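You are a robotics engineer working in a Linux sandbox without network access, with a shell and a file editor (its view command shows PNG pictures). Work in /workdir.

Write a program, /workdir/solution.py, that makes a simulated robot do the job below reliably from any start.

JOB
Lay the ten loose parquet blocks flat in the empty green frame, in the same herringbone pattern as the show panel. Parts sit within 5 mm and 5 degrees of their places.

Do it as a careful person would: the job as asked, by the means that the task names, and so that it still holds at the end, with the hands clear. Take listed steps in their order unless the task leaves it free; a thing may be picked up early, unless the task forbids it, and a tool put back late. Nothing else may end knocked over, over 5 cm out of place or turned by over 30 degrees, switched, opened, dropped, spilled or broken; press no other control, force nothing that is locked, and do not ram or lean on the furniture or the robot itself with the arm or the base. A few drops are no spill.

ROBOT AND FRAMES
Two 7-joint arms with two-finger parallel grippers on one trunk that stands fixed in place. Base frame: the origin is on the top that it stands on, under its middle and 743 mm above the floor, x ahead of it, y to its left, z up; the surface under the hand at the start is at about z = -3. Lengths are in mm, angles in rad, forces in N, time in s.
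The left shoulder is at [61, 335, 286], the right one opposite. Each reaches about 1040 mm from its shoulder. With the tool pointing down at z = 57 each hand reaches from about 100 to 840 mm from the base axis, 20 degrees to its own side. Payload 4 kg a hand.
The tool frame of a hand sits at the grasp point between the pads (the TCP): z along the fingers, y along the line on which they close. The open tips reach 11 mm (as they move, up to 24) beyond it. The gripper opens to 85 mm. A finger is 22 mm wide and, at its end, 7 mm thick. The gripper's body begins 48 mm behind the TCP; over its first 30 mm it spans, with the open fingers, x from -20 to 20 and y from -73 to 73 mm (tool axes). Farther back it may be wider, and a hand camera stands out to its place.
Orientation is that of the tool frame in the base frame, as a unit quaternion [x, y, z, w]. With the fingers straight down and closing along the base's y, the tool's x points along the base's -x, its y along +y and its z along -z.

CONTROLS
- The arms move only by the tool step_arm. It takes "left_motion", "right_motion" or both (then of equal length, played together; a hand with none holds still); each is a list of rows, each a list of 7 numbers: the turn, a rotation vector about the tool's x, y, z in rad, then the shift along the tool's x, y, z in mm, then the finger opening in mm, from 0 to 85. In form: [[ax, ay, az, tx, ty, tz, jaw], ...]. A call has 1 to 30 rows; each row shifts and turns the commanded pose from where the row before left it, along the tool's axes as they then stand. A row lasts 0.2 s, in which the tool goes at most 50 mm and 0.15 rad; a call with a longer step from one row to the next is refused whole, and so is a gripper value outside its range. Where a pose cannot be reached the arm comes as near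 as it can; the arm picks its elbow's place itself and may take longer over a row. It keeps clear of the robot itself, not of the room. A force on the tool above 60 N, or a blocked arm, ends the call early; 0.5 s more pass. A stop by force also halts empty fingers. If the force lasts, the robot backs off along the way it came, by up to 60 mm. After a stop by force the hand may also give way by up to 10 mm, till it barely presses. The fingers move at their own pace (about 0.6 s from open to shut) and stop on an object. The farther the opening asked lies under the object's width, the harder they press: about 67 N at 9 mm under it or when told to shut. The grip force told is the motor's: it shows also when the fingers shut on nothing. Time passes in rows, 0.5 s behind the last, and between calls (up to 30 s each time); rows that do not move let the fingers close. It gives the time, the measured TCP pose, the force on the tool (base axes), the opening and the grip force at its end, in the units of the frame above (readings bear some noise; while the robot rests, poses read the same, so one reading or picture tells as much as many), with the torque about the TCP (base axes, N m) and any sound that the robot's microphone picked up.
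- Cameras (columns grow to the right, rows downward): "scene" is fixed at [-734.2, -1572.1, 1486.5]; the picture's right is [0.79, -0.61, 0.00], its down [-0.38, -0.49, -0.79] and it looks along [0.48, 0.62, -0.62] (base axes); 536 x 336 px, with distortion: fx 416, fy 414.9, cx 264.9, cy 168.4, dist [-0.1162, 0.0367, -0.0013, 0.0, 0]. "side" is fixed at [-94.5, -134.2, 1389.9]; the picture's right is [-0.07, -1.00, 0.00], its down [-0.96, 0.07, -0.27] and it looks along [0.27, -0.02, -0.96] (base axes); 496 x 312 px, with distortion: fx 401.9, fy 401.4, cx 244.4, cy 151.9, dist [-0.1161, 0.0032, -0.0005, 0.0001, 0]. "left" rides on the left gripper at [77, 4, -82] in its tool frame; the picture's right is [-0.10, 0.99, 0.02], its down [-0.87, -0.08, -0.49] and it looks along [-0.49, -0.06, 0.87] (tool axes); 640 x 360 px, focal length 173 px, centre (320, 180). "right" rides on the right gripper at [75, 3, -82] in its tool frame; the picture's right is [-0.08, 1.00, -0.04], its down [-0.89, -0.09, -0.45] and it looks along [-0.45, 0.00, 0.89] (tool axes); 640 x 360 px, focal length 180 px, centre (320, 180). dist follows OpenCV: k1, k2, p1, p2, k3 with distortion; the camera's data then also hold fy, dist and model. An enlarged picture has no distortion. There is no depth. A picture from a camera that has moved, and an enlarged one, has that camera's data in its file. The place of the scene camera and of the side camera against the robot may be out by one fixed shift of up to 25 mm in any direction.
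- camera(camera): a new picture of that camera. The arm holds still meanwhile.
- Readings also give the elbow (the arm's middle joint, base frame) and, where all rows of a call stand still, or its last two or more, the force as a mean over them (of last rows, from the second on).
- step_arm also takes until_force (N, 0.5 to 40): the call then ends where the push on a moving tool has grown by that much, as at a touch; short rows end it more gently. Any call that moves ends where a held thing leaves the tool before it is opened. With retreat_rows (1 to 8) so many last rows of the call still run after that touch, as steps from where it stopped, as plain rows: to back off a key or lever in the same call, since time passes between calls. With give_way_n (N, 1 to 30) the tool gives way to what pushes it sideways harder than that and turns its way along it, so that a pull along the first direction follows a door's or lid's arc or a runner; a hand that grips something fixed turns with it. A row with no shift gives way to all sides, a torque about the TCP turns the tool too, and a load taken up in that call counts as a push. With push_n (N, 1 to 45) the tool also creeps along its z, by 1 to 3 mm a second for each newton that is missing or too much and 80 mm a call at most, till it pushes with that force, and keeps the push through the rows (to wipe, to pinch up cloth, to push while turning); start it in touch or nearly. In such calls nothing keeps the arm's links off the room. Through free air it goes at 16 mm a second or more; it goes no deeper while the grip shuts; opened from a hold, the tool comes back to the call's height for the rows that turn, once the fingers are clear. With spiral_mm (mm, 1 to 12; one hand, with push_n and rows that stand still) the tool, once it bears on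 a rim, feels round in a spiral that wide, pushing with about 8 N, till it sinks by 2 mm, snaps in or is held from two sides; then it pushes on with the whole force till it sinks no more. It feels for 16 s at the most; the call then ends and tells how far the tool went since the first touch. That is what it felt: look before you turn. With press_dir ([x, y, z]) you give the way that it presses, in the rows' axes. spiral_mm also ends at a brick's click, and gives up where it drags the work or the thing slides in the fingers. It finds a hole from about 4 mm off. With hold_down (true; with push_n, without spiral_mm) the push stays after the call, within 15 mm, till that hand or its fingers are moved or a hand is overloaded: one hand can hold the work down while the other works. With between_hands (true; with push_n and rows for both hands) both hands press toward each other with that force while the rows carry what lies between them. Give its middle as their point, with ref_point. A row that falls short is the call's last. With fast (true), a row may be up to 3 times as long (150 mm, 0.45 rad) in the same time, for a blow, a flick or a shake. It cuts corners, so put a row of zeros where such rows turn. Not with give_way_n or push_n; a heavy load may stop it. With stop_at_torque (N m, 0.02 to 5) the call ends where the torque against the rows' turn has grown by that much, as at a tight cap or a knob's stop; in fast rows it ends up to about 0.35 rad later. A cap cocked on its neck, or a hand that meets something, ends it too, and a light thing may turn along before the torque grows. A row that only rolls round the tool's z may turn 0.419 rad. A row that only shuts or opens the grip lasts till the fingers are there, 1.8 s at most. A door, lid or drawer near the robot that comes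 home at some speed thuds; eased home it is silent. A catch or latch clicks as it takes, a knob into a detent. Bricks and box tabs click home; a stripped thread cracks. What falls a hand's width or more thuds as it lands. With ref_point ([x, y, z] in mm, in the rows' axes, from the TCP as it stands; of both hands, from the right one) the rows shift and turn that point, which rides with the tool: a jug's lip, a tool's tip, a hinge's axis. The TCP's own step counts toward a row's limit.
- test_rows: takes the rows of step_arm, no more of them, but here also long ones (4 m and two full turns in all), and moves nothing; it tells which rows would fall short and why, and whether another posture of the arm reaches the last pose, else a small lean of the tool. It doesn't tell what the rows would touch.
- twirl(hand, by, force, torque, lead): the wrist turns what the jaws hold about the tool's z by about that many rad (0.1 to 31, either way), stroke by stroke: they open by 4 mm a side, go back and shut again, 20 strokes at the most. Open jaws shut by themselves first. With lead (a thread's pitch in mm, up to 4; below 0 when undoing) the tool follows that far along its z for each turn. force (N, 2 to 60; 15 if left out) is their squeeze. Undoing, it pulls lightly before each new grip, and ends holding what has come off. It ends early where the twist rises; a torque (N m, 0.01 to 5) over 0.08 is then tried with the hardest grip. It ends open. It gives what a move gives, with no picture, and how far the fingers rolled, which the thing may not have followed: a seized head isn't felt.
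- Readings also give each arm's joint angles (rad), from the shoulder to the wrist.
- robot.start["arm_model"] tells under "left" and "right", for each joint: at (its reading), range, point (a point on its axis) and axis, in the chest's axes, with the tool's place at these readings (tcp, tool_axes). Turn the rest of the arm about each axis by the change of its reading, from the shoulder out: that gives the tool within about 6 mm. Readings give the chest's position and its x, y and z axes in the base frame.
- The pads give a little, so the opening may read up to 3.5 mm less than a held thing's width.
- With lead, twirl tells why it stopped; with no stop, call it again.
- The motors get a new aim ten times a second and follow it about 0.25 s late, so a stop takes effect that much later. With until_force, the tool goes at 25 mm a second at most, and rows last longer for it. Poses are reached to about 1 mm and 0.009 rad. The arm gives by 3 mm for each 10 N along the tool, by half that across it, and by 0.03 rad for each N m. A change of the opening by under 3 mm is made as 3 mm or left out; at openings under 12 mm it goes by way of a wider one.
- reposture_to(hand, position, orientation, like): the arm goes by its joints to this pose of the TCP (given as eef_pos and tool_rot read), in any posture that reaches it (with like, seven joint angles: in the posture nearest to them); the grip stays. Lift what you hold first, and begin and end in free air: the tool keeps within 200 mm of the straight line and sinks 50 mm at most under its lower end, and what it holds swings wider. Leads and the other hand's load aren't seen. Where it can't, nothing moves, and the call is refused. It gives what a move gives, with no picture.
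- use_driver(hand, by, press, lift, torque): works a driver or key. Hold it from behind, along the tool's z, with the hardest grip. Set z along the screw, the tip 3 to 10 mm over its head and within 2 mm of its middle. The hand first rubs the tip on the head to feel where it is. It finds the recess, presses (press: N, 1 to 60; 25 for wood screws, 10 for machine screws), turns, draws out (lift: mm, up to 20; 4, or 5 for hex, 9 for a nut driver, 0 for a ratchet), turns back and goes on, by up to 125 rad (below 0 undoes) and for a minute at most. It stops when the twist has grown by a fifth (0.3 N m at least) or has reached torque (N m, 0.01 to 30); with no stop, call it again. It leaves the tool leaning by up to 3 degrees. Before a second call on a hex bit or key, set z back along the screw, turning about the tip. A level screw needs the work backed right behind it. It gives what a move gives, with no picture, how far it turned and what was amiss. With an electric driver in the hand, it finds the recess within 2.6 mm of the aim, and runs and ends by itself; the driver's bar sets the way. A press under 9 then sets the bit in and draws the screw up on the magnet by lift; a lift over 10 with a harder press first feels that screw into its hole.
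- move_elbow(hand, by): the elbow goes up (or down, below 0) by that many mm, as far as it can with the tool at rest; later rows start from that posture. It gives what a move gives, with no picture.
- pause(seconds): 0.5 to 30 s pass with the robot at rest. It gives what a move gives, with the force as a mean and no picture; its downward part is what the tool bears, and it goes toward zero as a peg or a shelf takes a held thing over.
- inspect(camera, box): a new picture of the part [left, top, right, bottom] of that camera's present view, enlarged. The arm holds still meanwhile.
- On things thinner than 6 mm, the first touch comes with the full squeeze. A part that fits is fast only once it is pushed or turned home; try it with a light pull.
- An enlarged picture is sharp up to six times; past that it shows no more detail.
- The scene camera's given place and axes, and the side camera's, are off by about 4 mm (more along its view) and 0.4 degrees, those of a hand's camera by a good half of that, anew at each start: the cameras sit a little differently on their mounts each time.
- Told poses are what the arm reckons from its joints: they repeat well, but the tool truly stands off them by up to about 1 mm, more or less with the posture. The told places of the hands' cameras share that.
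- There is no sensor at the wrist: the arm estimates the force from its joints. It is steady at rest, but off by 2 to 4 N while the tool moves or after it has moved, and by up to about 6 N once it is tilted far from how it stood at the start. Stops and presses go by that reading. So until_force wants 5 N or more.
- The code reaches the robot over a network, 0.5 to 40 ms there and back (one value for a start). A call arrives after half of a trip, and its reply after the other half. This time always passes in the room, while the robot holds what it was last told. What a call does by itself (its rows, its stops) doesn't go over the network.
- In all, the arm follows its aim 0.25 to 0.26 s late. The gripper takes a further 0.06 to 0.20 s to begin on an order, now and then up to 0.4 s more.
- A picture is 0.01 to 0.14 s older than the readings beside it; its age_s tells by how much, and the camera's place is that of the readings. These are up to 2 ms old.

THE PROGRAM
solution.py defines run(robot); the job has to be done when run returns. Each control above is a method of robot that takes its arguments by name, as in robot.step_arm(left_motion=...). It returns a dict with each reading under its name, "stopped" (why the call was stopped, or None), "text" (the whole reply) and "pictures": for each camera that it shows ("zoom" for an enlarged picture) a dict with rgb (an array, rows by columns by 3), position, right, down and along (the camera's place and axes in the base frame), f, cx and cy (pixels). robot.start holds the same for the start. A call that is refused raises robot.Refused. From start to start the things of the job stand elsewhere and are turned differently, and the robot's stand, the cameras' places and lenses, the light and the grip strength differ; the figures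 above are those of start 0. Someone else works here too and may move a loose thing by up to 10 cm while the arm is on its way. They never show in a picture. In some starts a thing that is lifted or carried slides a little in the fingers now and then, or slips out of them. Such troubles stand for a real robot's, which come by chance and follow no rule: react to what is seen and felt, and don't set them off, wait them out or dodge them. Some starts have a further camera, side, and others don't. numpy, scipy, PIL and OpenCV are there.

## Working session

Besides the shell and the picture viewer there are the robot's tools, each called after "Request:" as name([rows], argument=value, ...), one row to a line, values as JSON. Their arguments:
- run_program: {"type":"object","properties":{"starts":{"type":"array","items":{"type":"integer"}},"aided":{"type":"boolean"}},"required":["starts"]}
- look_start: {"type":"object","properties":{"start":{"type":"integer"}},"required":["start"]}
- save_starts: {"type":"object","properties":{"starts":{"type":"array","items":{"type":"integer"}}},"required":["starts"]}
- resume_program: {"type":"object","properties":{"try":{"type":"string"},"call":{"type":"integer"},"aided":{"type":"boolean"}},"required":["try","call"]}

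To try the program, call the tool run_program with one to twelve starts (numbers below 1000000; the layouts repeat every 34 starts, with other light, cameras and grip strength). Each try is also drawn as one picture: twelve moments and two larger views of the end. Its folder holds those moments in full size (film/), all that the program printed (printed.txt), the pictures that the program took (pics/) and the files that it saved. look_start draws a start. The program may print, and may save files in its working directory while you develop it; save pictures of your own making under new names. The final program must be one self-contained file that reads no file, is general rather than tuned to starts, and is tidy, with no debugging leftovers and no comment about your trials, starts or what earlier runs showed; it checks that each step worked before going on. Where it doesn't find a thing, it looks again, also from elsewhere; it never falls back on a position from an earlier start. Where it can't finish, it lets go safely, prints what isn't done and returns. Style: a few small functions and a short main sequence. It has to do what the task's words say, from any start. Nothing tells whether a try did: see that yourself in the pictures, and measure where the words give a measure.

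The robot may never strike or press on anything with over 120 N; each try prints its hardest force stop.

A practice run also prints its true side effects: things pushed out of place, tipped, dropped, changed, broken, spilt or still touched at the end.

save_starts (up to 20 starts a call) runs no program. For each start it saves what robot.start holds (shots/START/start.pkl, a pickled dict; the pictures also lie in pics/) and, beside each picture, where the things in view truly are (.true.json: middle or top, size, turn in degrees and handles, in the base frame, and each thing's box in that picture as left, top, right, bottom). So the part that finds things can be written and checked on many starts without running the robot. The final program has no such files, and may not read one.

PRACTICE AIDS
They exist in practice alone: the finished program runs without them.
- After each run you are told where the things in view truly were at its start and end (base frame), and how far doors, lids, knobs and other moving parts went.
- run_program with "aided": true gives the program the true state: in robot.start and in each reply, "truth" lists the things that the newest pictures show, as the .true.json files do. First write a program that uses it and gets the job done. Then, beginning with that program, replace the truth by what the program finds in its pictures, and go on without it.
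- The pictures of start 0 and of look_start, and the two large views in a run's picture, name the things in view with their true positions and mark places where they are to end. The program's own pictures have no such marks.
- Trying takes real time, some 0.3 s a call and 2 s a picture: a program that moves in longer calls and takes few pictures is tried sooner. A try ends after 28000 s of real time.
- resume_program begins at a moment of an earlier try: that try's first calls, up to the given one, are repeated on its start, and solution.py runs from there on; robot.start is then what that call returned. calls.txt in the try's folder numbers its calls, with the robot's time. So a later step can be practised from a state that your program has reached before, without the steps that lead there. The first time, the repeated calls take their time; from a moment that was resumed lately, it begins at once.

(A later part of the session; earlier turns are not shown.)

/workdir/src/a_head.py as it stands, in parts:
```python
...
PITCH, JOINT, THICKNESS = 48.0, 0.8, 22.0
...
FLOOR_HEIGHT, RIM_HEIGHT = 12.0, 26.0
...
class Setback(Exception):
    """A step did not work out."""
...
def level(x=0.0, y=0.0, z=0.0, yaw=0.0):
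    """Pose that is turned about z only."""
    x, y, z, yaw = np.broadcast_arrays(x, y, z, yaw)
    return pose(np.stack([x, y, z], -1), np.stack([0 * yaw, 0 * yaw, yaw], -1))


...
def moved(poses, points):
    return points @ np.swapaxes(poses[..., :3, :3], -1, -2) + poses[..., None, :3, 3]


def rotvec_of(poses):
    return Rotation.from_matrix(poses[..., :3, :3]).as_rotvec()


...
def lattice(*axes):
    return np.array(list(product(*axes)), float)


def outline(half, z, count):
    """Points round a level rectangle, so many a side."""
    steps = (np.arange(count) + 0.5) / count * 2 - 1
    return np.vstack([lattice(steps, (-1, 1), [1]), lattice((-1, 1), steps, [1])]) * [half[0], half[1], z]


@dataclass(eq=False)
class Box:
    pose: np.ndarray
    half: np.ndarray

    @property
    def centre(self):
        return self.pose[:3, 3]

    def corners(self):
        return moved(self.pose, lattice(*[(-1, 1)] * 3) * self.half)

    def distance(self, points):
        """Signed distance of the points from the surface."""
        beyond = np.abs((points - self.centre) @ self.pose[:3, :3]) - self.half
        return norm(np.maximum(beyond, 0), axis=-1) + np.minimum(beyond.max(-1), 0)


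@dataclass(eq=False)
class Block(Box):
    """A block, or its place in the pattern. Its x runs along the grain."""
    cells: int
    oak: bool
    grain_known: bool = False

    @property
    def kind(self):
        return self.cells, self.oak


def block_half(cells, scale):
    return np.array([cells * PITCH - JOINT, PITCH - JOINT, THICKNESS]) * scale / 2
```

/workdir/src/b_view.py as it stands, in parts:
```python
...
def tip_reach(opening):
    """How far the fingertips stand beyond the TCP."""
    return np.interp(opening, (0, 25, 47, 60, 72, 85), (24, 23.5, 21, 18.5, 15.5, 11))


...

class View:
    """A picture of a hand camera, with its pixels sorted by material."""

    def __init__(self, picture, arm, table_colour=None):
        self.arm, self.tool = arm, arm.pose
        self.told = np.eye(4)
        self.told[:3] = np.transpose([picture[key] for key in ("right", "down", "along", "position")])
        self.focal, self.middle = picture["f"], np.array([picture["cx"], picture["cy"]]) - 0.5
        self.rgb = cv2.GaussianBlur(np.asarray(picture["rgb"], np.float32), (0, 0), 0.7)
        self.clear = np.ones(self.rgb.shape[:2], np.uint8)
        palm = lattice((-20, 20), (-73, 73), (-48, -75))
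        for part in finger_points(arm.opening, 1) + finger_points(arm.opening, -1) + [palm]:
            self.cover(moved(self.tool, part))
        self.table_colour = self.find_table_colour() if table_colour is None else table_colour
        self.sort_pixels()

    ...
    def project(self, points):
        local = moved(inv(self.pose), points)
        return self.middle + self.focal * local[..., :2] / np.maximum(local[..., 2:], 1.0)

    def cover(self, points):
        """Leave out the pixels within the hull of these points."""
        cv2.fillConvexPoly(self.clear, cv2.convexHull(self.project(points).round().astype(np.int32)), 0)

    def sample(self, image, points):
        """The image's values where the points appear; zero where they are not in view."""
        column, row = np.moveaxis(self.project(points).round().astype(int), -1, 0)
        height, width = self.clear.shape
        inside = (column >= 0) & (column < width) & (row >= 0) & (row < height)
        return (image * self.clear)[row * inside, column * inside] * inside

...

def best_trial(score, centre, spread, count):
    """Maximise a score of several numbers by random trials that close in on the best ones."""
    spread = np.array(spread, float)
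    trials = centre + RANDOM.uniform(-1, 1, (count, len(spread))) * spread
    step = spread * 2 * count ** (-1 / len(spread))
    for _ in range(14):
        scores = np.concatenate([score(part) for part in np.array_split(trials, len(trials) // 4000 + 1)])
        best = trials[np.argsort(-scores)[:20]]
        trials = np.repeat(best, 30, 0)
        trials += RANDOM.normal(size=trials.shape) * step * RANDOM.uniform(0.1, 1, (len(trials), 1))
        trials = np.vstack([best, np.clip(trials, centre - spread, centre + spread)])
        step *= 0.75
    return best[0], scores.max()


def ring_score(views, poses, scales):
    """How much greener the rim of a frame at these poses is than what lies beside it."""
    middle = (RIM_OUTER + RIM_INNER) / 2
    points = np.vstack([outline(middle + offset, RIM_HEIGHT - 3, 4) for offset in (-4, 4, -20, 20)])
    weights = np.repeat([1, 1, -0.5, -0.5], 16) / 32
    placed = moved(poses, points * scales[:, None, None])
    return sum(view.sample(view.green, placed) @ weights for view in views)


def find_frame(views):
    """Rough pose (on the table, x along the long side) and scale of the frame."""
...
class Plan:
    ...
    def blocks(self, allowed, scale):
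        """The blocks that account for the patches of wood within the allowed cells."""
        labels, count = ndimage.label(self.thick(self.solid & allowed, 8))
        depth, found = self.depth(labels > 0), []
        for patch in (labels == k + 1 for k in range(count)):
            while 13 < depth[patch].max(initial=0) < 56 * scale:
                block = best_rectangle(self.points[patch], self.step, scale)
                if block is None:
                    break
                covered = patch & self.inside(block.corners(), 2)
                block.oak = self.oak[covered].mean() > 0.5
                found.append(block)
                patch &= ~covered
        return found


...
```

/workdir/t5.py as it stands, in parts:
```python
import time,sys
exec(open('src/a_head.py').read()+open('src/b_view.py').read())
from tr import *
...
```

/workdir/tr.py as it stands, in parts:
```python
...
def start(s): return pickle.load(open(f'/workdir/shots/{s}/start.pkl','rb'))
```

View /workdir/v/m.png

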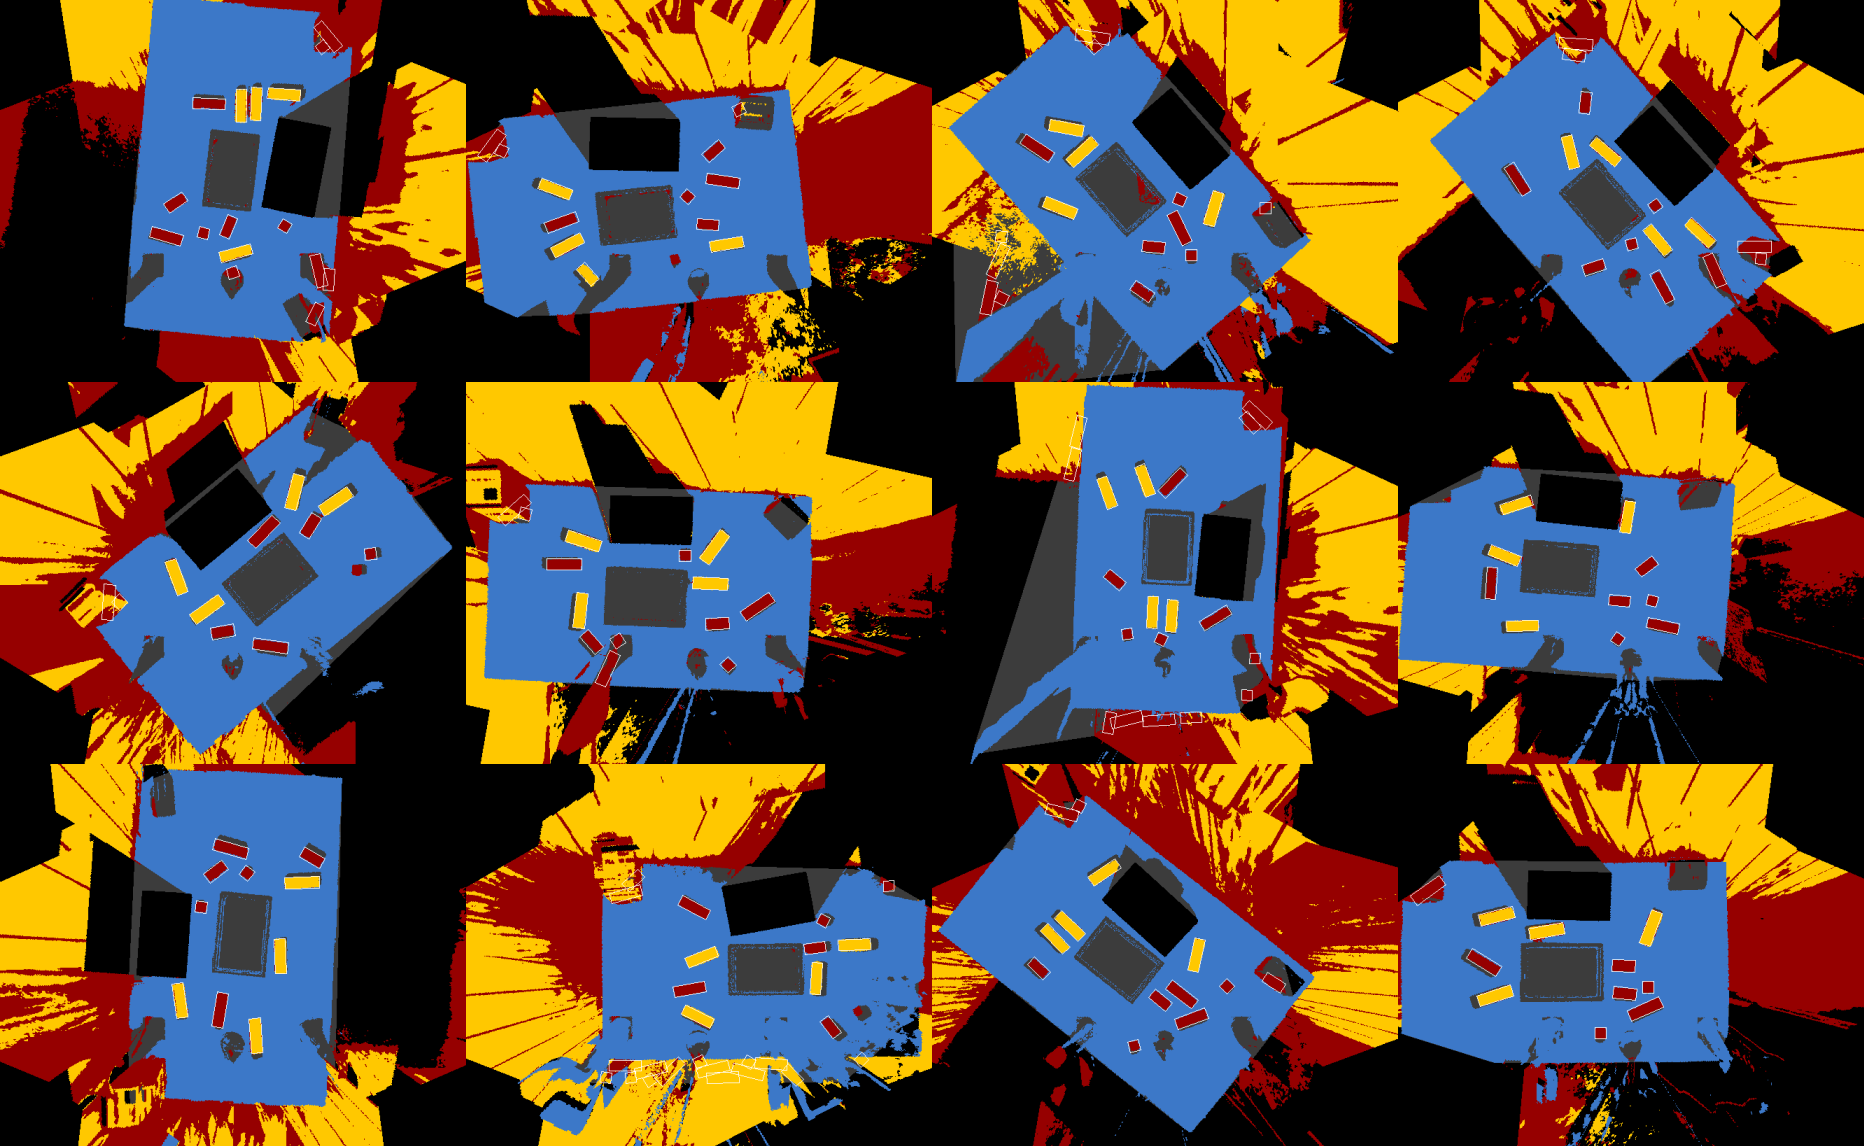

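```bash
cd /workdir; python3 - <<'E'
s=open('src/a_head.py').read()
a=s.index('def outline');b=s.index('@dataclass(eq=False)\nclass Block')
s=s[:a]+'''def outline(half, z, count):
    """Points round a level rectangle, so many a side, and the outward direction at each."""
    steps = (np.arange(count) + 0.5) / count * 2 - 1
    unit = np.vstack([lattice(steps, (-1, 1), [0]), lattice((-1, 1), steps, [0])])
    return unit * (half[0], half[1], 0) + (0, 0, z), np.trunc(unit)


@dataclass(eq=False)
class Box:
    pose: np.ndarray
    half: np.ndarray

    @property
    def centre(self):
        return self.pose[:3, 3]

    def points(self, count=2):
        return moved(self.pose, lattice(*[np.linspace(-1, 1, count)] * 3) * self.half)

    def distance(self, points):
        """Signed distance of the points from the surface."""
        beyond = np.abs((points - self.centre) @ self.pose[:3, :3]) - self.half
        return norm(np.maximum(beyond, 0), axis=-1) + np.minimum(beyond.max(-1), 0)


class Rod:
    """A cylinder with round ends."""

    def __init__(self, start, end, radius):
        self.start, self.span, self.radius = np.array(start, float), np.subtract(end, start), radius

    def points(self, count=2):
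        around = lattice(*[(-1, -0.4, 0.4, 1)] * 3)
        around *= self.radius / norm(around, axis=1, keepdims=True)
        return np.vstack([self.start + share * self.span + around for share in np.linspace(0, 1, count)])

    def distance(self, points):
        share = np.clip((points - self.start) @ self.span / (self.span @ self.span), 0, 1)
        return norm(points - self.start - share[..., None] * self.span, axis=-1) - self.radius


'''+s[b:]
open('src/a_head.py','w').write(s)
s=open('src/b_view.py').read()
s=s.replace("outline(middle + offset, RIM_HEIGHT - 3, 4) for","outline(middle + offset, RIM_HEIGHT - 3, 4)[0] for").replace('.corners()','.points()')
s=s.replace('''        cv2.fillConvexPoly(self.clear, cv2.convexHull(self.project(points).round().astype(np.int32)), 0)
''','''        points = points[moved(inv(self.pose), points)[:, 2] > 10]
        if len(points):
            cv2.fillConvexPoly(self.clear, cv2.convexHull(self.project(points).round().astype(np.int32)), 0)
''')
s=s.replace('''def best_trial(''','''def visible_edges(view, walls, placed):
    """Points on the level edges that this view shows of some upright walls, and their normals in the picture.

    A wall runs round a rectangle: (half size, foot, top, 1 if it faces outward or else -1).
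    """
    eye = inv(placed) @ view.pose[:, 3]
    points, normals = [], []
    for half, foot, top, facing in walls:
        upper, outward = outline(half, top, 24 if half[1] > PITCH else 12)
        lower = upper - (0, 0, top - foot)
        shown = facing * ((eye[:3] - upper) * outward).sum(1) > 0
        for edge, other in ((upper, lower), (lower, upper)):
            pixels = view.project(moved(placed, edge))
            along = view.project(moved(placed, edge + np.cross(outward, (0, 0, 1)))) - pixels
            normal = along[:, ::-1] * (1, -1) / (norm(along, axis=1, keepdims=True) + 1e-9)
            broad = np.abs(((view.project(moved(placed, other)) - pixels) * normal).sum(1)) > 5
            use = shown if edge is lower else ~shown | broad
            use &= view.sample(1, moved(placed, edge)) > 0
            points.append(edge[use])
            normals.append(normal[use])
    return np.vstack(points), np.vstack(normals)


def nearest_edges(view, pixels, normals, reach):
    """How far along each normal the picture has its clearest edge, and a weight for it."""
    offsets = np.arange(-reach - 1, reach + 1.1, 0.5)
    sideways = np.multiply.outer((-1.5, 0, 1.5), normals[:, ::-1] * (1, -1))[:, :, None]
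    spots = np.moveaxis(pixels[:, None] + offsets[:, None] * normals[:, None] + sideways, -1, 0)[::-1]
    profiles = np.stack([ndimage.map_coordinates(view.rgb[..., k], spots, order=1).mean(0) for k in range(3)], -1)
    contrast = norm(profiles[:, 2:] - profiles[:, :-2], axis=-1)
    peak = (contrast * (1 - 0.5 * (offsets[1:-1] / reach) ** 2))[:, 1:-1].argmax(1) + 1
    near = np.abs(np.arange(contrast.shape[1]) - peak[:, None]) <= 3
    strength = (contrast * near).max(1)
    crest = np.maximum(contrast - 0.7 * strength[:, None], 0) * near + 1e-9
    usable = ndimage.map_coordinates(view.clear, spots, order=0).all((0, 2))
    return crest @ offsets[1:-1] / crest.sum(1), np.clip((strength - 2) / 6, 0, 1) * usable


def fit_edges(views, walls, place, spread, reaches):
    """Fit the numbers x, which are about 0 +- spread, so that walls at place(x, view) lie on the pictures' edges.

    Returns x and the share of the edge points that agree with it.
    """
    spread = np.array(spread, float)
    x = np.zeros(len(spread))
    for reach in reaches:
        matches = []
        for view in views:
            points, normals = visible_edges(view, walls, place(x, view))
            pixels = view.project(moved(place(x, view), points))
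            offsets, weights = nearest_edges(view, pixels, normals, reach)
            matches.append((view, points, normals, pixels + offsets[:, None] * normals, weights))
        weights = np.concatenate([match[-1] for match in matches])

        def misses(x):
            return np.concatenate([((view.project(moved(place(x, view), points)) - found) * normals).sum(1)
                                   for view, points, normals, found, _ in matches])

        for _ in range(3):
            trust = weights / np.sqrt(1 + (4 * misses(x) / reach) ** 2)
            x = least_squares(lambda x: np.r_[misses(x) * trust, x / spread], x, x_scale=spread, max_nfev=3).x
    return x, ((np.abs(misses(x)) < 1) & (weights > 0.2)).sum() / max(len(weights), 1)


def best_trial(''')
open('src/b_view.py','w').write(s)
E
cat > src/c_arm.py <<'E'
# ---------------------------------------------------------------- the arms

DOWN = np.diag([-1.0, 1.0, -1.0, 1.0])
ELBOW_SWINGS = (0.0, -0.5, 0.5)


class Arm:
    """One arm: its kinematics, its shape and its commands."""

    def __init__(self, robot, name):
        self.robot, self.name, self.reading = robot, name, robot.start
        model = robot.start["arm_model"][name]
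        chest = np.array(robot.start["chest position"])
        self.limits = np.array(model["range"]).T + [[0.05], [-0.05]]
        self.limits[0, 3] = 0.25
        self.pivots, self.axes = chest + model["point"], np.array(model["axis"])
        self.tool = pose(chest + model["tcp"], Rotation.from_matrix(np.transpose(model["tool_axes"])).as_rotvec())
        self.tool, self.pivots, self.axes = self.forward(-np.array(model["at"]))
        self.shoulder = self.pivots[1]
        self.jaw, self.mount_error, self.held = self.opening, np.eye(4), None
        self.camera = inv(self.pose) @ camera_pose(robot.start["pictures"][name])

    @property
    def pose(self):
        turn = Rotation.from_quat(self.reading[self.name + "_tool_rot"])
        return pose(self.reading[self.name + "_eef_pos"], turn.as_rotvec())

    @property
    def joints(self):
        return np.array(self.reading[self.name + "_joint angles"])

    @property
    def opening(self):
        return self.reading[self.name + "_opening"]

    def forward(self, joints):
        """Tool pose, joint pivots and joint axes for one posture or a stack of them."""
        chain, pivots, axes = pose(np.zeros(joints.shape[:-1] + (3,))), [], []
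        for k, (pivot, axis) in enumerate(zip(self.pivots, self.axes)):
            pivots.append(chain[..., :3, :3] @ pivot + chain[..., :3, 3])
            axes.append(chain[..., :3, :3] @ axis)
            chain = chain @ pose(pivot, joints[..., k, None] * axis) @ pose(-pivot)
        return chain @ self.tool, np.stack(pivots, -2), np.stack(axes, -2)

    def postures(self, tools, swing):
        """Elbow-up postures for these tool poses with the third joint at swing, and which of them exist."""
        wrists = (tools @ inv(self.tool) @ np.append(self.pivots[5], 1))[:, :3]
        heading = np.arctan2(*(wrists - self.shoulder).T[1::-1])
        joints = np.zeros((len(tools), 7))
        joints[:, 0], joints[:, 1], joints[:, 2], joints[:, 3] = heading * np.sign(self.axes[0, 2]), 0.6, swing, 1.6
        free = [0, 1, 3]
        for _ in range(9):
            _, pivots, axes = self.forward(joints)
            slopes = np.cross(axes[:, free], pivots[:, 5:6] - pivots[:, free])
            step = np.linalg.solve(slopes @ slopes.transpose(0, 2, 1) + 50 * np.eye(3),
                                   slopes @ (wrists - pivots[:, 5])[..., None])[..., 0]
            joints[:, free] += step / np.maximum(1, 2 * np.abs(step).max(1, keepdims=True))
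        straight, pivots, _ = self.forward(joints)
        turn = self.tool @ inv(straight) @ tools @ inv(self.tool)
        twist = np.arctan(turn[:, 1, 2] / (turn[:, 0, 2] + 1e-12))
        turn = level(yaw=-twist) @ turn
        joints[:, 4] = twist * np.sign(self.axes[4, 2])
        joints[:, 5] = np.arctan2(turn[:, 0, 2], turn[:, 2, 2])
        joints[:, 6] = np.arctan2(turn[:, 1, 0], turn[:, 1, 1]) * np.sign(self.axes[6, 2])
        within = ((joints > self.limits[0]) & (joints < self.limits[1])).all(1)
        return joints, within & (norm(wrists - pivots[:, 5], axis=1) < 1)

    def hand_balls(self, opening):
        """The hand as balls (x, y, z, radius) in the tool frame."""
        gap, tip = opening / 2, tip_reach(opening)
        one_side = np.vstack([lattice((-7.5, 0, 7.5), [gap + 3.5], (tip - 3.5, tip - 13, tip - 23), [4.5]),
                              [(0, gap + 10, tip - 44, 20), (0, gap / 2 + 36, -44, 25), (0, 42, -70, 30),
                               (52, 28, -158, 32)]])
        camera = (self.camera @ (0, 0, -12, 1))[:3]
        middle = [(*camera, 29), (0, 0, -75, 30), (0, 0, -112, 46), (0, 0, -165, 52), (0, 0, -215, 54),
                  (0, 0, -265, 58)]
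        return np.vstack([one_side, one_side * (1, -1, 1, 1), middle])

    def balls(self, joints, opening, held):
        """Centres and radii of balls that fill the arm, the hand and what it holds, for a stack of postures."""
        tools, pivots, _ = self.forward(joints)
        hand = self.hand_balls(opening)
        if held:
            rims = np.vstack([outline(held.half, z, 8)[0] for z in (-held.half[2], held.half[2])])
            hand = np.vstack([hand, np.c_[moved(held.pose, rims), np.zeros(len(rims))]])
        links = [pivots[:, 3] + share * (pivots[:, end] - pivots[:, 3])
                 for end, shares in ((1, (0.2, 0.4, 0.6)), (5, (0, 0.2, 0.4, 0.6, 0.8, 1))) for share in shares]
        centres = np.concatenate([moved(tools, hand[:, :3]), np.stack(links, 1)], 1)
        return centres, np.r_[hand[:, 3], np.full(len(links), 60)]

    def rods(self):
        """Upper arm, forearm and hand as they stand now."""
        tool, pivots, _ = self.forward(self.joints)
        return [Rod(pivots[1], pivots[3], 56), Rod(pivots[3], pivots[5], 56), Rod(pivots[5], tool[:3, 3], 85)]

    def base(self):
        """The column that the arm stands on, and its foot plate."""
        x, y = self.pivots[0, :2]
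        return [Rod((x, y, 0), (x, y, self.shoulder[2]), 50), Box(level(x, y, 0), np.array([50, 50, 6]))]

    def rows(self, targets, stride):
        """Rows of step_arm that take the tool through these poses in straight lines."""
        rows, here = [], self.pose
        for target in targets:
            change = inv(here) @ target
            turn, shift = rotvec_of(change), change[:3, 3]
            count = int(max(norm(shift) / stride, norm(turn) / 0.14)) + 1
            rows += [np.r_[turn / count, shift @ pose(rotvec=turn * k / count)[:3, :3] / count, self.jaw].tolist()
                     for k in range(count)]
            here = target
        return rows

    def command(self, control, **arguments):
        """Run one control and tell whether it ran to its end."""
        try:
            self.reading = control(**arguments)
        except self.robot.Refused as refusal:
            raise Setback(f"the {self.name} arm refused: {refusal}") from refusal
        if self.held and self.opening < self.jaw + 5:
            self.held = None
            raise Setback(f"a block slipped out of the {self.name} hand")
        return not self.reading["stopped"]

    def move(self, *targets, stride=35.0, **options):
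        return self.command(self.robot.step_arm, **{self.name + "_motion": self.rows(targets, stride)}, **options)

    def settle(self, target):
        """Take up the small error that a move leaves."""
        for _ in range(3):
            error = inv(self.pose) @ target
            if norm(error[:3, 3]) < 0.35 and norm(rotvec_of(error)) < 0.004:
                break
            self.move(target)

    def set_jaw(self, opening):
        self.jaw = float(opening)
        self.move(self.pose)

    def take_posture(self, joints):
        tool = self.forward(joints)[0]
        arrived = self.command(self.robot.reposture_to, hand=self.name, position=tool[:3, 3].tolist(),
                               orientation=Rotation.from_matrix(tool[:3, :3]).as_quat().tolist(),
                               like=joints.tolist())
        if not arrived:
            raise Setback(f"the {self.name} arm was stopped: {self.reading['stopped']}")

    def look(self):
        return View(self.robot.camera(camera=self.name)["pictures"][self.name], self)


E
python3 - <<'E'
s=open('/workdir/src/b_view.py').read()
s=s.replace('''        self.arm, self.tool = arm, arm.pose
        self.told = np.eye(4)
        self.told[:3] = np.transpose([picture[key] for key in ("right", "down", "along", "position")])
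''','''        self.arm, self.tool, self.told = arm, arm.pose, camera_pose(picture)
''').replace('''class View:''','''def camera_pose(picture):
    axes = np.transpose([picture[key] for key in ("right", "down", "along")])
    return pose(picture["position"], Rotation.from_matrix(axes).as_rotvec())


class View:''')
open('/workdir/src/b_view.py','w').write(s)
E
cat > src/z_dev.py <<'E'


import pickle, time as _time
class _Rec:
    def __init__(s, robot):
        s.r = robot; s.start = robot.start; s.Refused = robot.Refused; s.log = [('start', {}, robot.start)]
    def __getattr__(s, name):
        def call(**kw):
            try: out = getattr(s.r, name)(**kw)
            except s.r.Refused as e:
                s.log.append((name, kw, str(e))); raise
            s.log.append((name, kw, out)); return out
        return call
_run = run
_lines = []
def run(robot):
    global print
    rec = _Rec(robot); real = print
    np.set_printoptions(precision=2, suppress=True, linewidth=200)
    def print(*a): _lines.append(f'[{len(rec.log)-1}] ' + ' '.join(str(x) for x in a))
    try: _run(rec)
    finally:
        print('cpu', round(_time.process_time()))
        for n, k, o in rec.log:
            if isinstance(o, dict):
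                for p in o.get('pictures', {}).values(): p['rgb'] = cv2.imencode('.png', p['rgb'])[1]
        pickle.dump(rec.log, open('log.pkl', 'wb')); open('out.txt', 'w').write('\n'.join(_lines) + '\n')
E
cat src/a_head.py src/b_view.py src/c_arm.py > solution.py; cat >> solution.py <<'E'
def run(robot):
    arms=[Arm(robot,h) for h in('left','right')];V=[]
    for a in arms: a.jaw=85.; a.move(level(z=370-a.pose[2,3])@a.pose)
    def roll(a,d): a.command(robot.step_arm,**{a.name+'_motion':[[0,0,float(d*np.sign(a.axes[6,2])/6),0,0,0,85]]*6})
    def three(a,q):
        q[6]=2.1*np.sign(a.joints[6]);a.take_posture(q);V.append(a.look())
        for i in range(2): roll(a,-q[6]);V.append(a.look())
    for a in arms: three(a,a.postures(level([340],a.shoulder[1]/2,400)@DOWN,0)[0][0])
    F,k=find_frame(V)
    def park(a): a.take_posture(np.array([.2,-.05,0,.9,0,1.9,a.joints[6]]))
    for a,o in(arms,arms[::-1]):
        park(o)
        d=F[:2,3]-a.shoulder[:2];p=a.shoulder[:2]+d*np.clip(norm(d),300,660)/norm(d)
        q=a.postures(level([p[0]],p[1],380)@DOWN,0)[0][0];q[6]=a.joints[6]
        if q[3]>.2: a.take_posture(q)
        three(a,a.postures(level([p[0]],p[1],150)@DOWN,0)[0][0])
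        a.jaw=47.
        T=level(z=50-a.pose[2,3])@a.pose;a.move(T);V.append(a.look())
        def err(t): e=inv(T)@a.pose;print(t,a.pose[:3,3]-T[:3,3],rotvec_of(e)*1000,a.reading[a.name+'_force'],a.reading['time'])
        err('move')
        for i in range(2):a.move(T);err('fix')
        for d in((0,0,-10,0),(3,3,0,0),(0,0,0,.01),(-1,0,0,0),(0,0,-3,0)):
            T=level(*d[:3])@T@level(yaw=d[3]);a.move(T,stride=4);err(d)
        T=level(z=15-T[2,3])@T;print(a.move(T,stride=1.5,until_force=6));err('touch');print('z',a.pose[2,3],a.opening)
        T=level(z=a.pose[2,3]+1.5-T[2,3])@T;a.move(T);err('back')
        a.jaw=85.;a.move(level(z=180)@T)
E
cat src/z_dev.py >> solution.py
```

```text
(no output)
```

Request:
run_program(starts=[0,1,7,11,13,26], aided=true)

```text
start 0: the program ran to its end; ended at 71 s after 54 calls; force stops 0; side effects: none; picture: runs/006_start0/film.png
truly, at the start (base frame, mm): long smoked oak block middle [372.0, 160.0, 7.0], turned 90.0 degrees; long oak block middle [128.0, 152.0, 7.0], turned -39.0 degrees; long oak block middle [263.0, 181.0, 7.0], turned 72.0 degrees; short smoked oak block middle [182.0, -366.0, 7.0], turned 74.0 degrees; long oak block middle [598.0, 190.0, 7.0], turned 143.0 degrees; square smoked oak block middle [125.0, -532.0, 7.0], turned 175.0 degrees; square smoked oak block middle [499.0, -399.0, 7.0], turned -97.0 degrees; short smoked oak block middle [390.0, -381.0, 7.0], turned -38.0 degrees; long oak block middle [457.0, -266.0, 7.0], turned 103.0 degrees; long smoked oak block middle [391.0, -579.0, 7.0], turned -157.0 degrees; show panel middle [627.0, -177.0, 134.0], turned -93.0 degrees; parquet frame middle [287.0, -117.0, 9.0], turned -92.0 degrees
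truly, at the end (base frame, mm): long smoked oak block middle [372.0, 160.0, 7.0], turned 90.0 degrees; long oak block middle [128.0, 152.0, 7.0], turned -39.0 degrees; long oak block middle [263.0, 181.0, 7.0], turned 72.0 degrees; short smoked oak block middle [182.0, -366.0, 7.0], turned 74.0 degrees; long oak block middle [598.0, 190.0, 7.0], turned 143.0 degrees; square smoked oak block middle [125.0, -532.0, 7.0], turned 175.0 degrees; square smoked oak block middle [499.0, -399.0, 7.0], turned -97.0 degrees; short smoked oak block middle [390.0, -381.0, 7.0], turned -38.0 degrees; long oak block middle [457.0, -266.0, 7.0], turned 103.0 degrees; long smoked oak block middle [391.0, -579.0, 7.0], turned -157.0 degrees; parquet frame middle [287.0, -117.0, 9.0], turned -92.0 degrees; show panel middle [627.0, -177.0, 134.0], turned -93.0 degrees

start 1: the program ran to its end; ended at 72 s after 54 calls; force stops 0; side effects: none; picture: runs/006_start1/film.png
truly, at the start (base frame, mm): long smoked oak block middle [535.0, -345.0, 9.0], turned -20.0 degrees; long oak block middle [201.0, -459.0, 9.0], turned 2.0 degrees; long oak block middle [613.0, 282.0, 9.0], turned 67.0 degrees; short smoked oak block middle [398.0, 284.0, 9.0], turned -129.0 degrees; long oak block middle [296.0, -373.0, 9.0], turned 16.0 degrees; square smoked oak block middle [212.0, -244.0, 9.0], turned 47.0 degrees; square smoked oak block middle [126.0, -223.0, 9.0], turned 147.0 degrees; short smoked oak block middle [379.0, -257.0, 9.0], turned 110.0 degrees; long oak block middle [56.0, 185.0, 9.0], turned 25.0 degrees; long smoked oak block middle [233.0, 308.0, 9.0], turned -105.0 degrees; show panel middle [627.0, -25.0, 139.0], turned -92.0 degrees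; parquet frame middle [307.0, -16.0, 11.0], turned -93.0 degrees
truly, at the end (base frame, mm): long smoked oak block middle [535.0, -345.0, 9.0], turned -20.0 degrees; long oak block middle [201.0, -459.0, 9.0], turned 2.0 degrees; long oak block middle [613.0, 282.0, 9.0], turned 67.0 degrees; short smoked oak block middle [398.0, 284.0, 9.0], turned -129.0 degrees; long oak block middle [296.0, -373.0, 9.0], turned 16.0 degrees; square smoked oak block middle [212.0, -244.0, 9.0], turned 47.0 degrees; square smoked oak block middle [126.0, -223.0, 9.0], turned 147.0 degrees; short smoked oak block middle [379.0, -257.0, 9.0], turned 110.0 degrees; long oak block middle [56.0, 185.0, 9.0], turned 25.0 degrees; long smoked oak block middle [233.0, 308.0, 9.0], turned -105.0 degrees; parquet frame middle [307.0, -16.0, 11.0], turned -93.0 degrees; show panel middle [627.0, -25.0, 139.0], turned -92.0 degrees

start 7: the program ran to its end; ended at 73 s after 54 calls; force stops 0; side effects: none; picture: runs/006_start7/film.png
truly, at the start (base frame, mm): long smoked oak block middle [360.0, -280.0, 10.0], turned -82.0 degrees; long oak block middle [446.0, -311.0, 10.0], turned -78.0 degrees; long oak block middle [220.0, 262.0, 10.0], turned 82.0 degrees; short smoked oak block middle [284.0, -397.0, 10.0], turned -142.0 degrees; long oak block middle [412.0, 289.0, 10.0], turned -94.0 degrees; square smoked oak block middle [-9.0, -199.0, 10.0], turned -153.0 degrees; square smoked oak block middle [568.0, -238.0, 10.0], turned 36.0 degrees; short smoked oak block middle [257.0, -245.0, 10.0], turned 161.0 degrees; long oak block middle [596.0, 282.0, 10.0], turned -116.0 degrees; long smoked oak block middle [88.0, 169.0, 10.0], turned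 -56.0 degrees; show panel middle [624.0, -14.0, 127.0], turned -91.0 degrees; parquet frame middle [289.0, -8.0, 13.0], turned -91.0 degrees
truly, at the end (base frame, mm): long smoked oak block middle [360.0, -280.0, 10.0], turned -82.0 degrees; long oak block middle [446.0, -311.0, 10.0], turned -78.0 degrees; long oak block middle [220.0, 262.0, 10.0], turned 82.0 degrees; short smoked oak block middle [284.0, -397.0, 10.0], turned -142.0 degrees; long oak block middle [412.0, 289.0, 10.0], turned -94.0 degrees; square smoked oak block middle [-9.0, -199.0, 10.0], turned -153.0 degrees; square smoked oak block middle [568.0, -238.0, 10.0], turned 36.0 degrees; short smoked oak block middle [257.0, -245.0, 10.0], turned 161.0 degrees; long oak block middle [596.0, 282.0, 10.0], turned -116.0 degrees; long smoked oak block middle [88.0, 169.0, 10.0], turned -56.0 degrees; parquet frame middle [289.0, -8.0, 13.0], turned -91.0 degrees; show panel middle [624.0, -14.0, 127.0], turned -91.0 degrees

start 11: the program ran to its end; ended at 69 s after 54 calls; force stops 0; side effects: none; picture: runs/006_start11/film.png
truly, at the start (base frame, mm): long smoked oak block middle [352.0, -276.0, 6.0], turned -154.0 degrees; long oak block middle [333.0, 343.0, 6.0], turned 75.0 degrees; long oak block middle [84.0, 121.0, 6.0], turned -86.0 degrees; short smoked oak block middle [499.0, -175.0, 6.0], turned 99.0 degrees; long oak block middle [490.0, 372.0, 6.0], turned -152.0 degrees; square smoked oak block middle [632.0, -233.0, 6.0], turned -91.0 degrees; square smoked oak block middle [171.0, -364.0, 6.0], turned -96.0 degrees; short smoked oak block middle [106.0, -59.0, 6.0], turned -84.0 degrees; long oak block middle [518.0, -364.0, 6.0],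 turned 11.0 degrees; long smoked oak block middle [206.0, 366.0, 6.0], turned 99.0 degrees; glide carton middle [700.0, -521.0, 25.0], turned -34.0 degrees; show panel middle [668.0, 44.0, 134.0], turned -87.0 degrees; parquet frame middle [357.0, 35.0, 8.0], turned -82.0 degrees
truly, at the end (base frame, mm): long smoked oak block middle [352.0, -276.0, 6.0], turned -154.0 degrees; long oak block middle [333.0, 343.0, 6.0], turned 75.0 degrees; long oak block middle [84.0, 121.0, 6.0], turned -86.0 degrees; short smoked oak block middle [499.0, -175.0, 6.0], turned 99.0 degrees; long oak block middle [490.0, 372.0, 6.0], turned -152.0 degrees; square smoked oak block middle [632.0, -233.0, 6.0], turned -91.0 degrees; square smoked oak block middle [171.0, -364.0, 6.0], turned -96.0 degrees; short smoked oak block middle [106.0, -59.0, 6.0], turned -84.0 degrees; long oak block middle [518.0, -364.0, 6.0], turned 11.0 degrees; long smoked oak block middle [206.0, 366.0, 6.0], turned 99.0 degrees; parquet frame middle [357.0, 35.0, 8.0], turned -82.0 degrees; show panel middle [668.0, 44.0, 134.0], turned -87.0 degrees

start 13: the program ran to its end; ended at 72 s after 54 calls; force stops 0; side effects: none; picture: runs/006_start13/film.png
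truly, at the start (base frame, mm): long smoked oak block middle [83.0, 140.0, 5.0], turned -81.0 degrees; long oak block middle [251.0, 395.0, 5.0], turned -78.0 degrees; long oak block middle [378.0, -424.0, 5.0], turned -139.0 degrees; short smoked oak block middle [84.0, -195.0, 5.0], turned -64.0 degrees; long oak block middle [619.0, -285.0, 5.0], turned -97.0 degrees; square smoked oak block middle [187.0, -323.0, 5.0], turned 138.0 degrees; square smoked oak block middle [511.0, -171.0, 5.0], turned 144.0 degrees; short smoked oak block middle [331.0, -214.0, 5.0], turned -83.0 degrees; long oak block middle [473.0, 240.0, 5.0], turned -99.0 degrees; long smoked oak block middle [356.0, 451.0, 5.0], turned -164.0 degrees; show panel middle [652.0, 103.0, 132.0], turned -83.0 degrees; parquet frame middle [312.0, 44.0, 7.0], turned -84.0 degrees; glide carton middle [701.0, -503.0, 41.0], turned -54.0 degrees
truly, at the end (base frame, mm): long smoked oak block middle [83.0, 140.0, 5.0], turned -81.0 degrees; long oak block middle [251.0, 395.0, 5.0], turned -78.0 degrees; long oak block middle [378.0, -424.0, 5.0], turned -139.0 degrees; short smoked oak block middle [84.0, -195.0, 5.0], turned -64.0 degrees; long oak block middle [619.0, -285.0, 5.0], turned -97.0 degrees; square smoked oak block middle [187.0, -323.0, 5.0], turned 138.0 degrees; square smoked oak block middle [511.0, -171.0, 5.0], turned 144.0 degrees; short smoked oak block middle [331.0, -214.0, 5.0], turned -83.0 degrees; long oak block middle [473.0, 240.0, 5.0], turned -99.0 degrees; long smoked oak block middle [356.0, 451.0, 5.0], turned -164.0 degrees; parquet frame middle [312.0, 44.0, 7.0], turned -84.0 degrees; show panel middle [652.0, 103.0, 132.0], turned -83.0 degrees

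start 26: the program ran to its end; ended at 73 s after 54 calls; force stops 0; side effects: none; picture: runs/006_start26/film.png
truly, at the start (base frame, mm): long smoked oak block middle [542.0, 289.0, 6.0], turned -46.0 degrees; long oak block middle [532.0, -355.0, 6.0], turned 115.0 degrees; long oak block middle [373.0, 257.0, 6.0], turned -70.0 degrees; short smoked oak block middle [398.0, -268.0, 6.0], turned 114.0 degrees; long oak block middle [185.0, 277.0, 6.0], turned -101.0 degrees; square smoked oak block middle [14.0, -113.0, 6.0], turned -155.0 degrees; square smoked oak block middle [466.0, -153.0, 6.0], turned 110.0 degrees; short smoked oak block middle [243.0, -279.0, 6.0], turned 53.0 degrees; long oak block middle [315.0, -458.0, 6.0], turned 143.0 degrees; long smoked oak block middle [480.0, 85.0, 6.0], turned -79.0 degrees; show panel middle [643.0, -19.0, 126.0], turned -87.0 degrees; parquet frame middle [304.0, -12.0, 8.0], turned -89.0 degrees
truly, at the end (base frame, mm): long smoked oak block middle [542.0, 289.0, 6.0], turned -46.0 degrees; long oak block middle [532.0, -355.0, 6.0], turned 115.0 degrees; long oak block middle [373.0, 257.0, 6.0], turned -70.0 degrees; short smoked oak block middle [398.0, -268.0, 6.0], turned 114.0 degrees; long oak block middle [185.0, 277.0, 6.0], turned -101.0 degrees; square smoked oak block middle [14.0, -113.0, 6.0], turned -155.0 degrees; square smoked oak block middle [466.0, -153.0, 6.0], turned 110.0 degrees; short smoked oak block middle [243.0, -279.0, 6.0], turned 53.0 degrees; long oak block middle [315.0, -458.0, 6.0], turned 143.0 degrees; long smoked oak block middle [480.0, 85.0, 6.0], turned -79.0 degrees; parquet frame middle [304.0, -12.0, 8.0], turned -89.0 degrees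; show panel middle [643.0, -19.0, 126.0], turned -87.0 degrees
```

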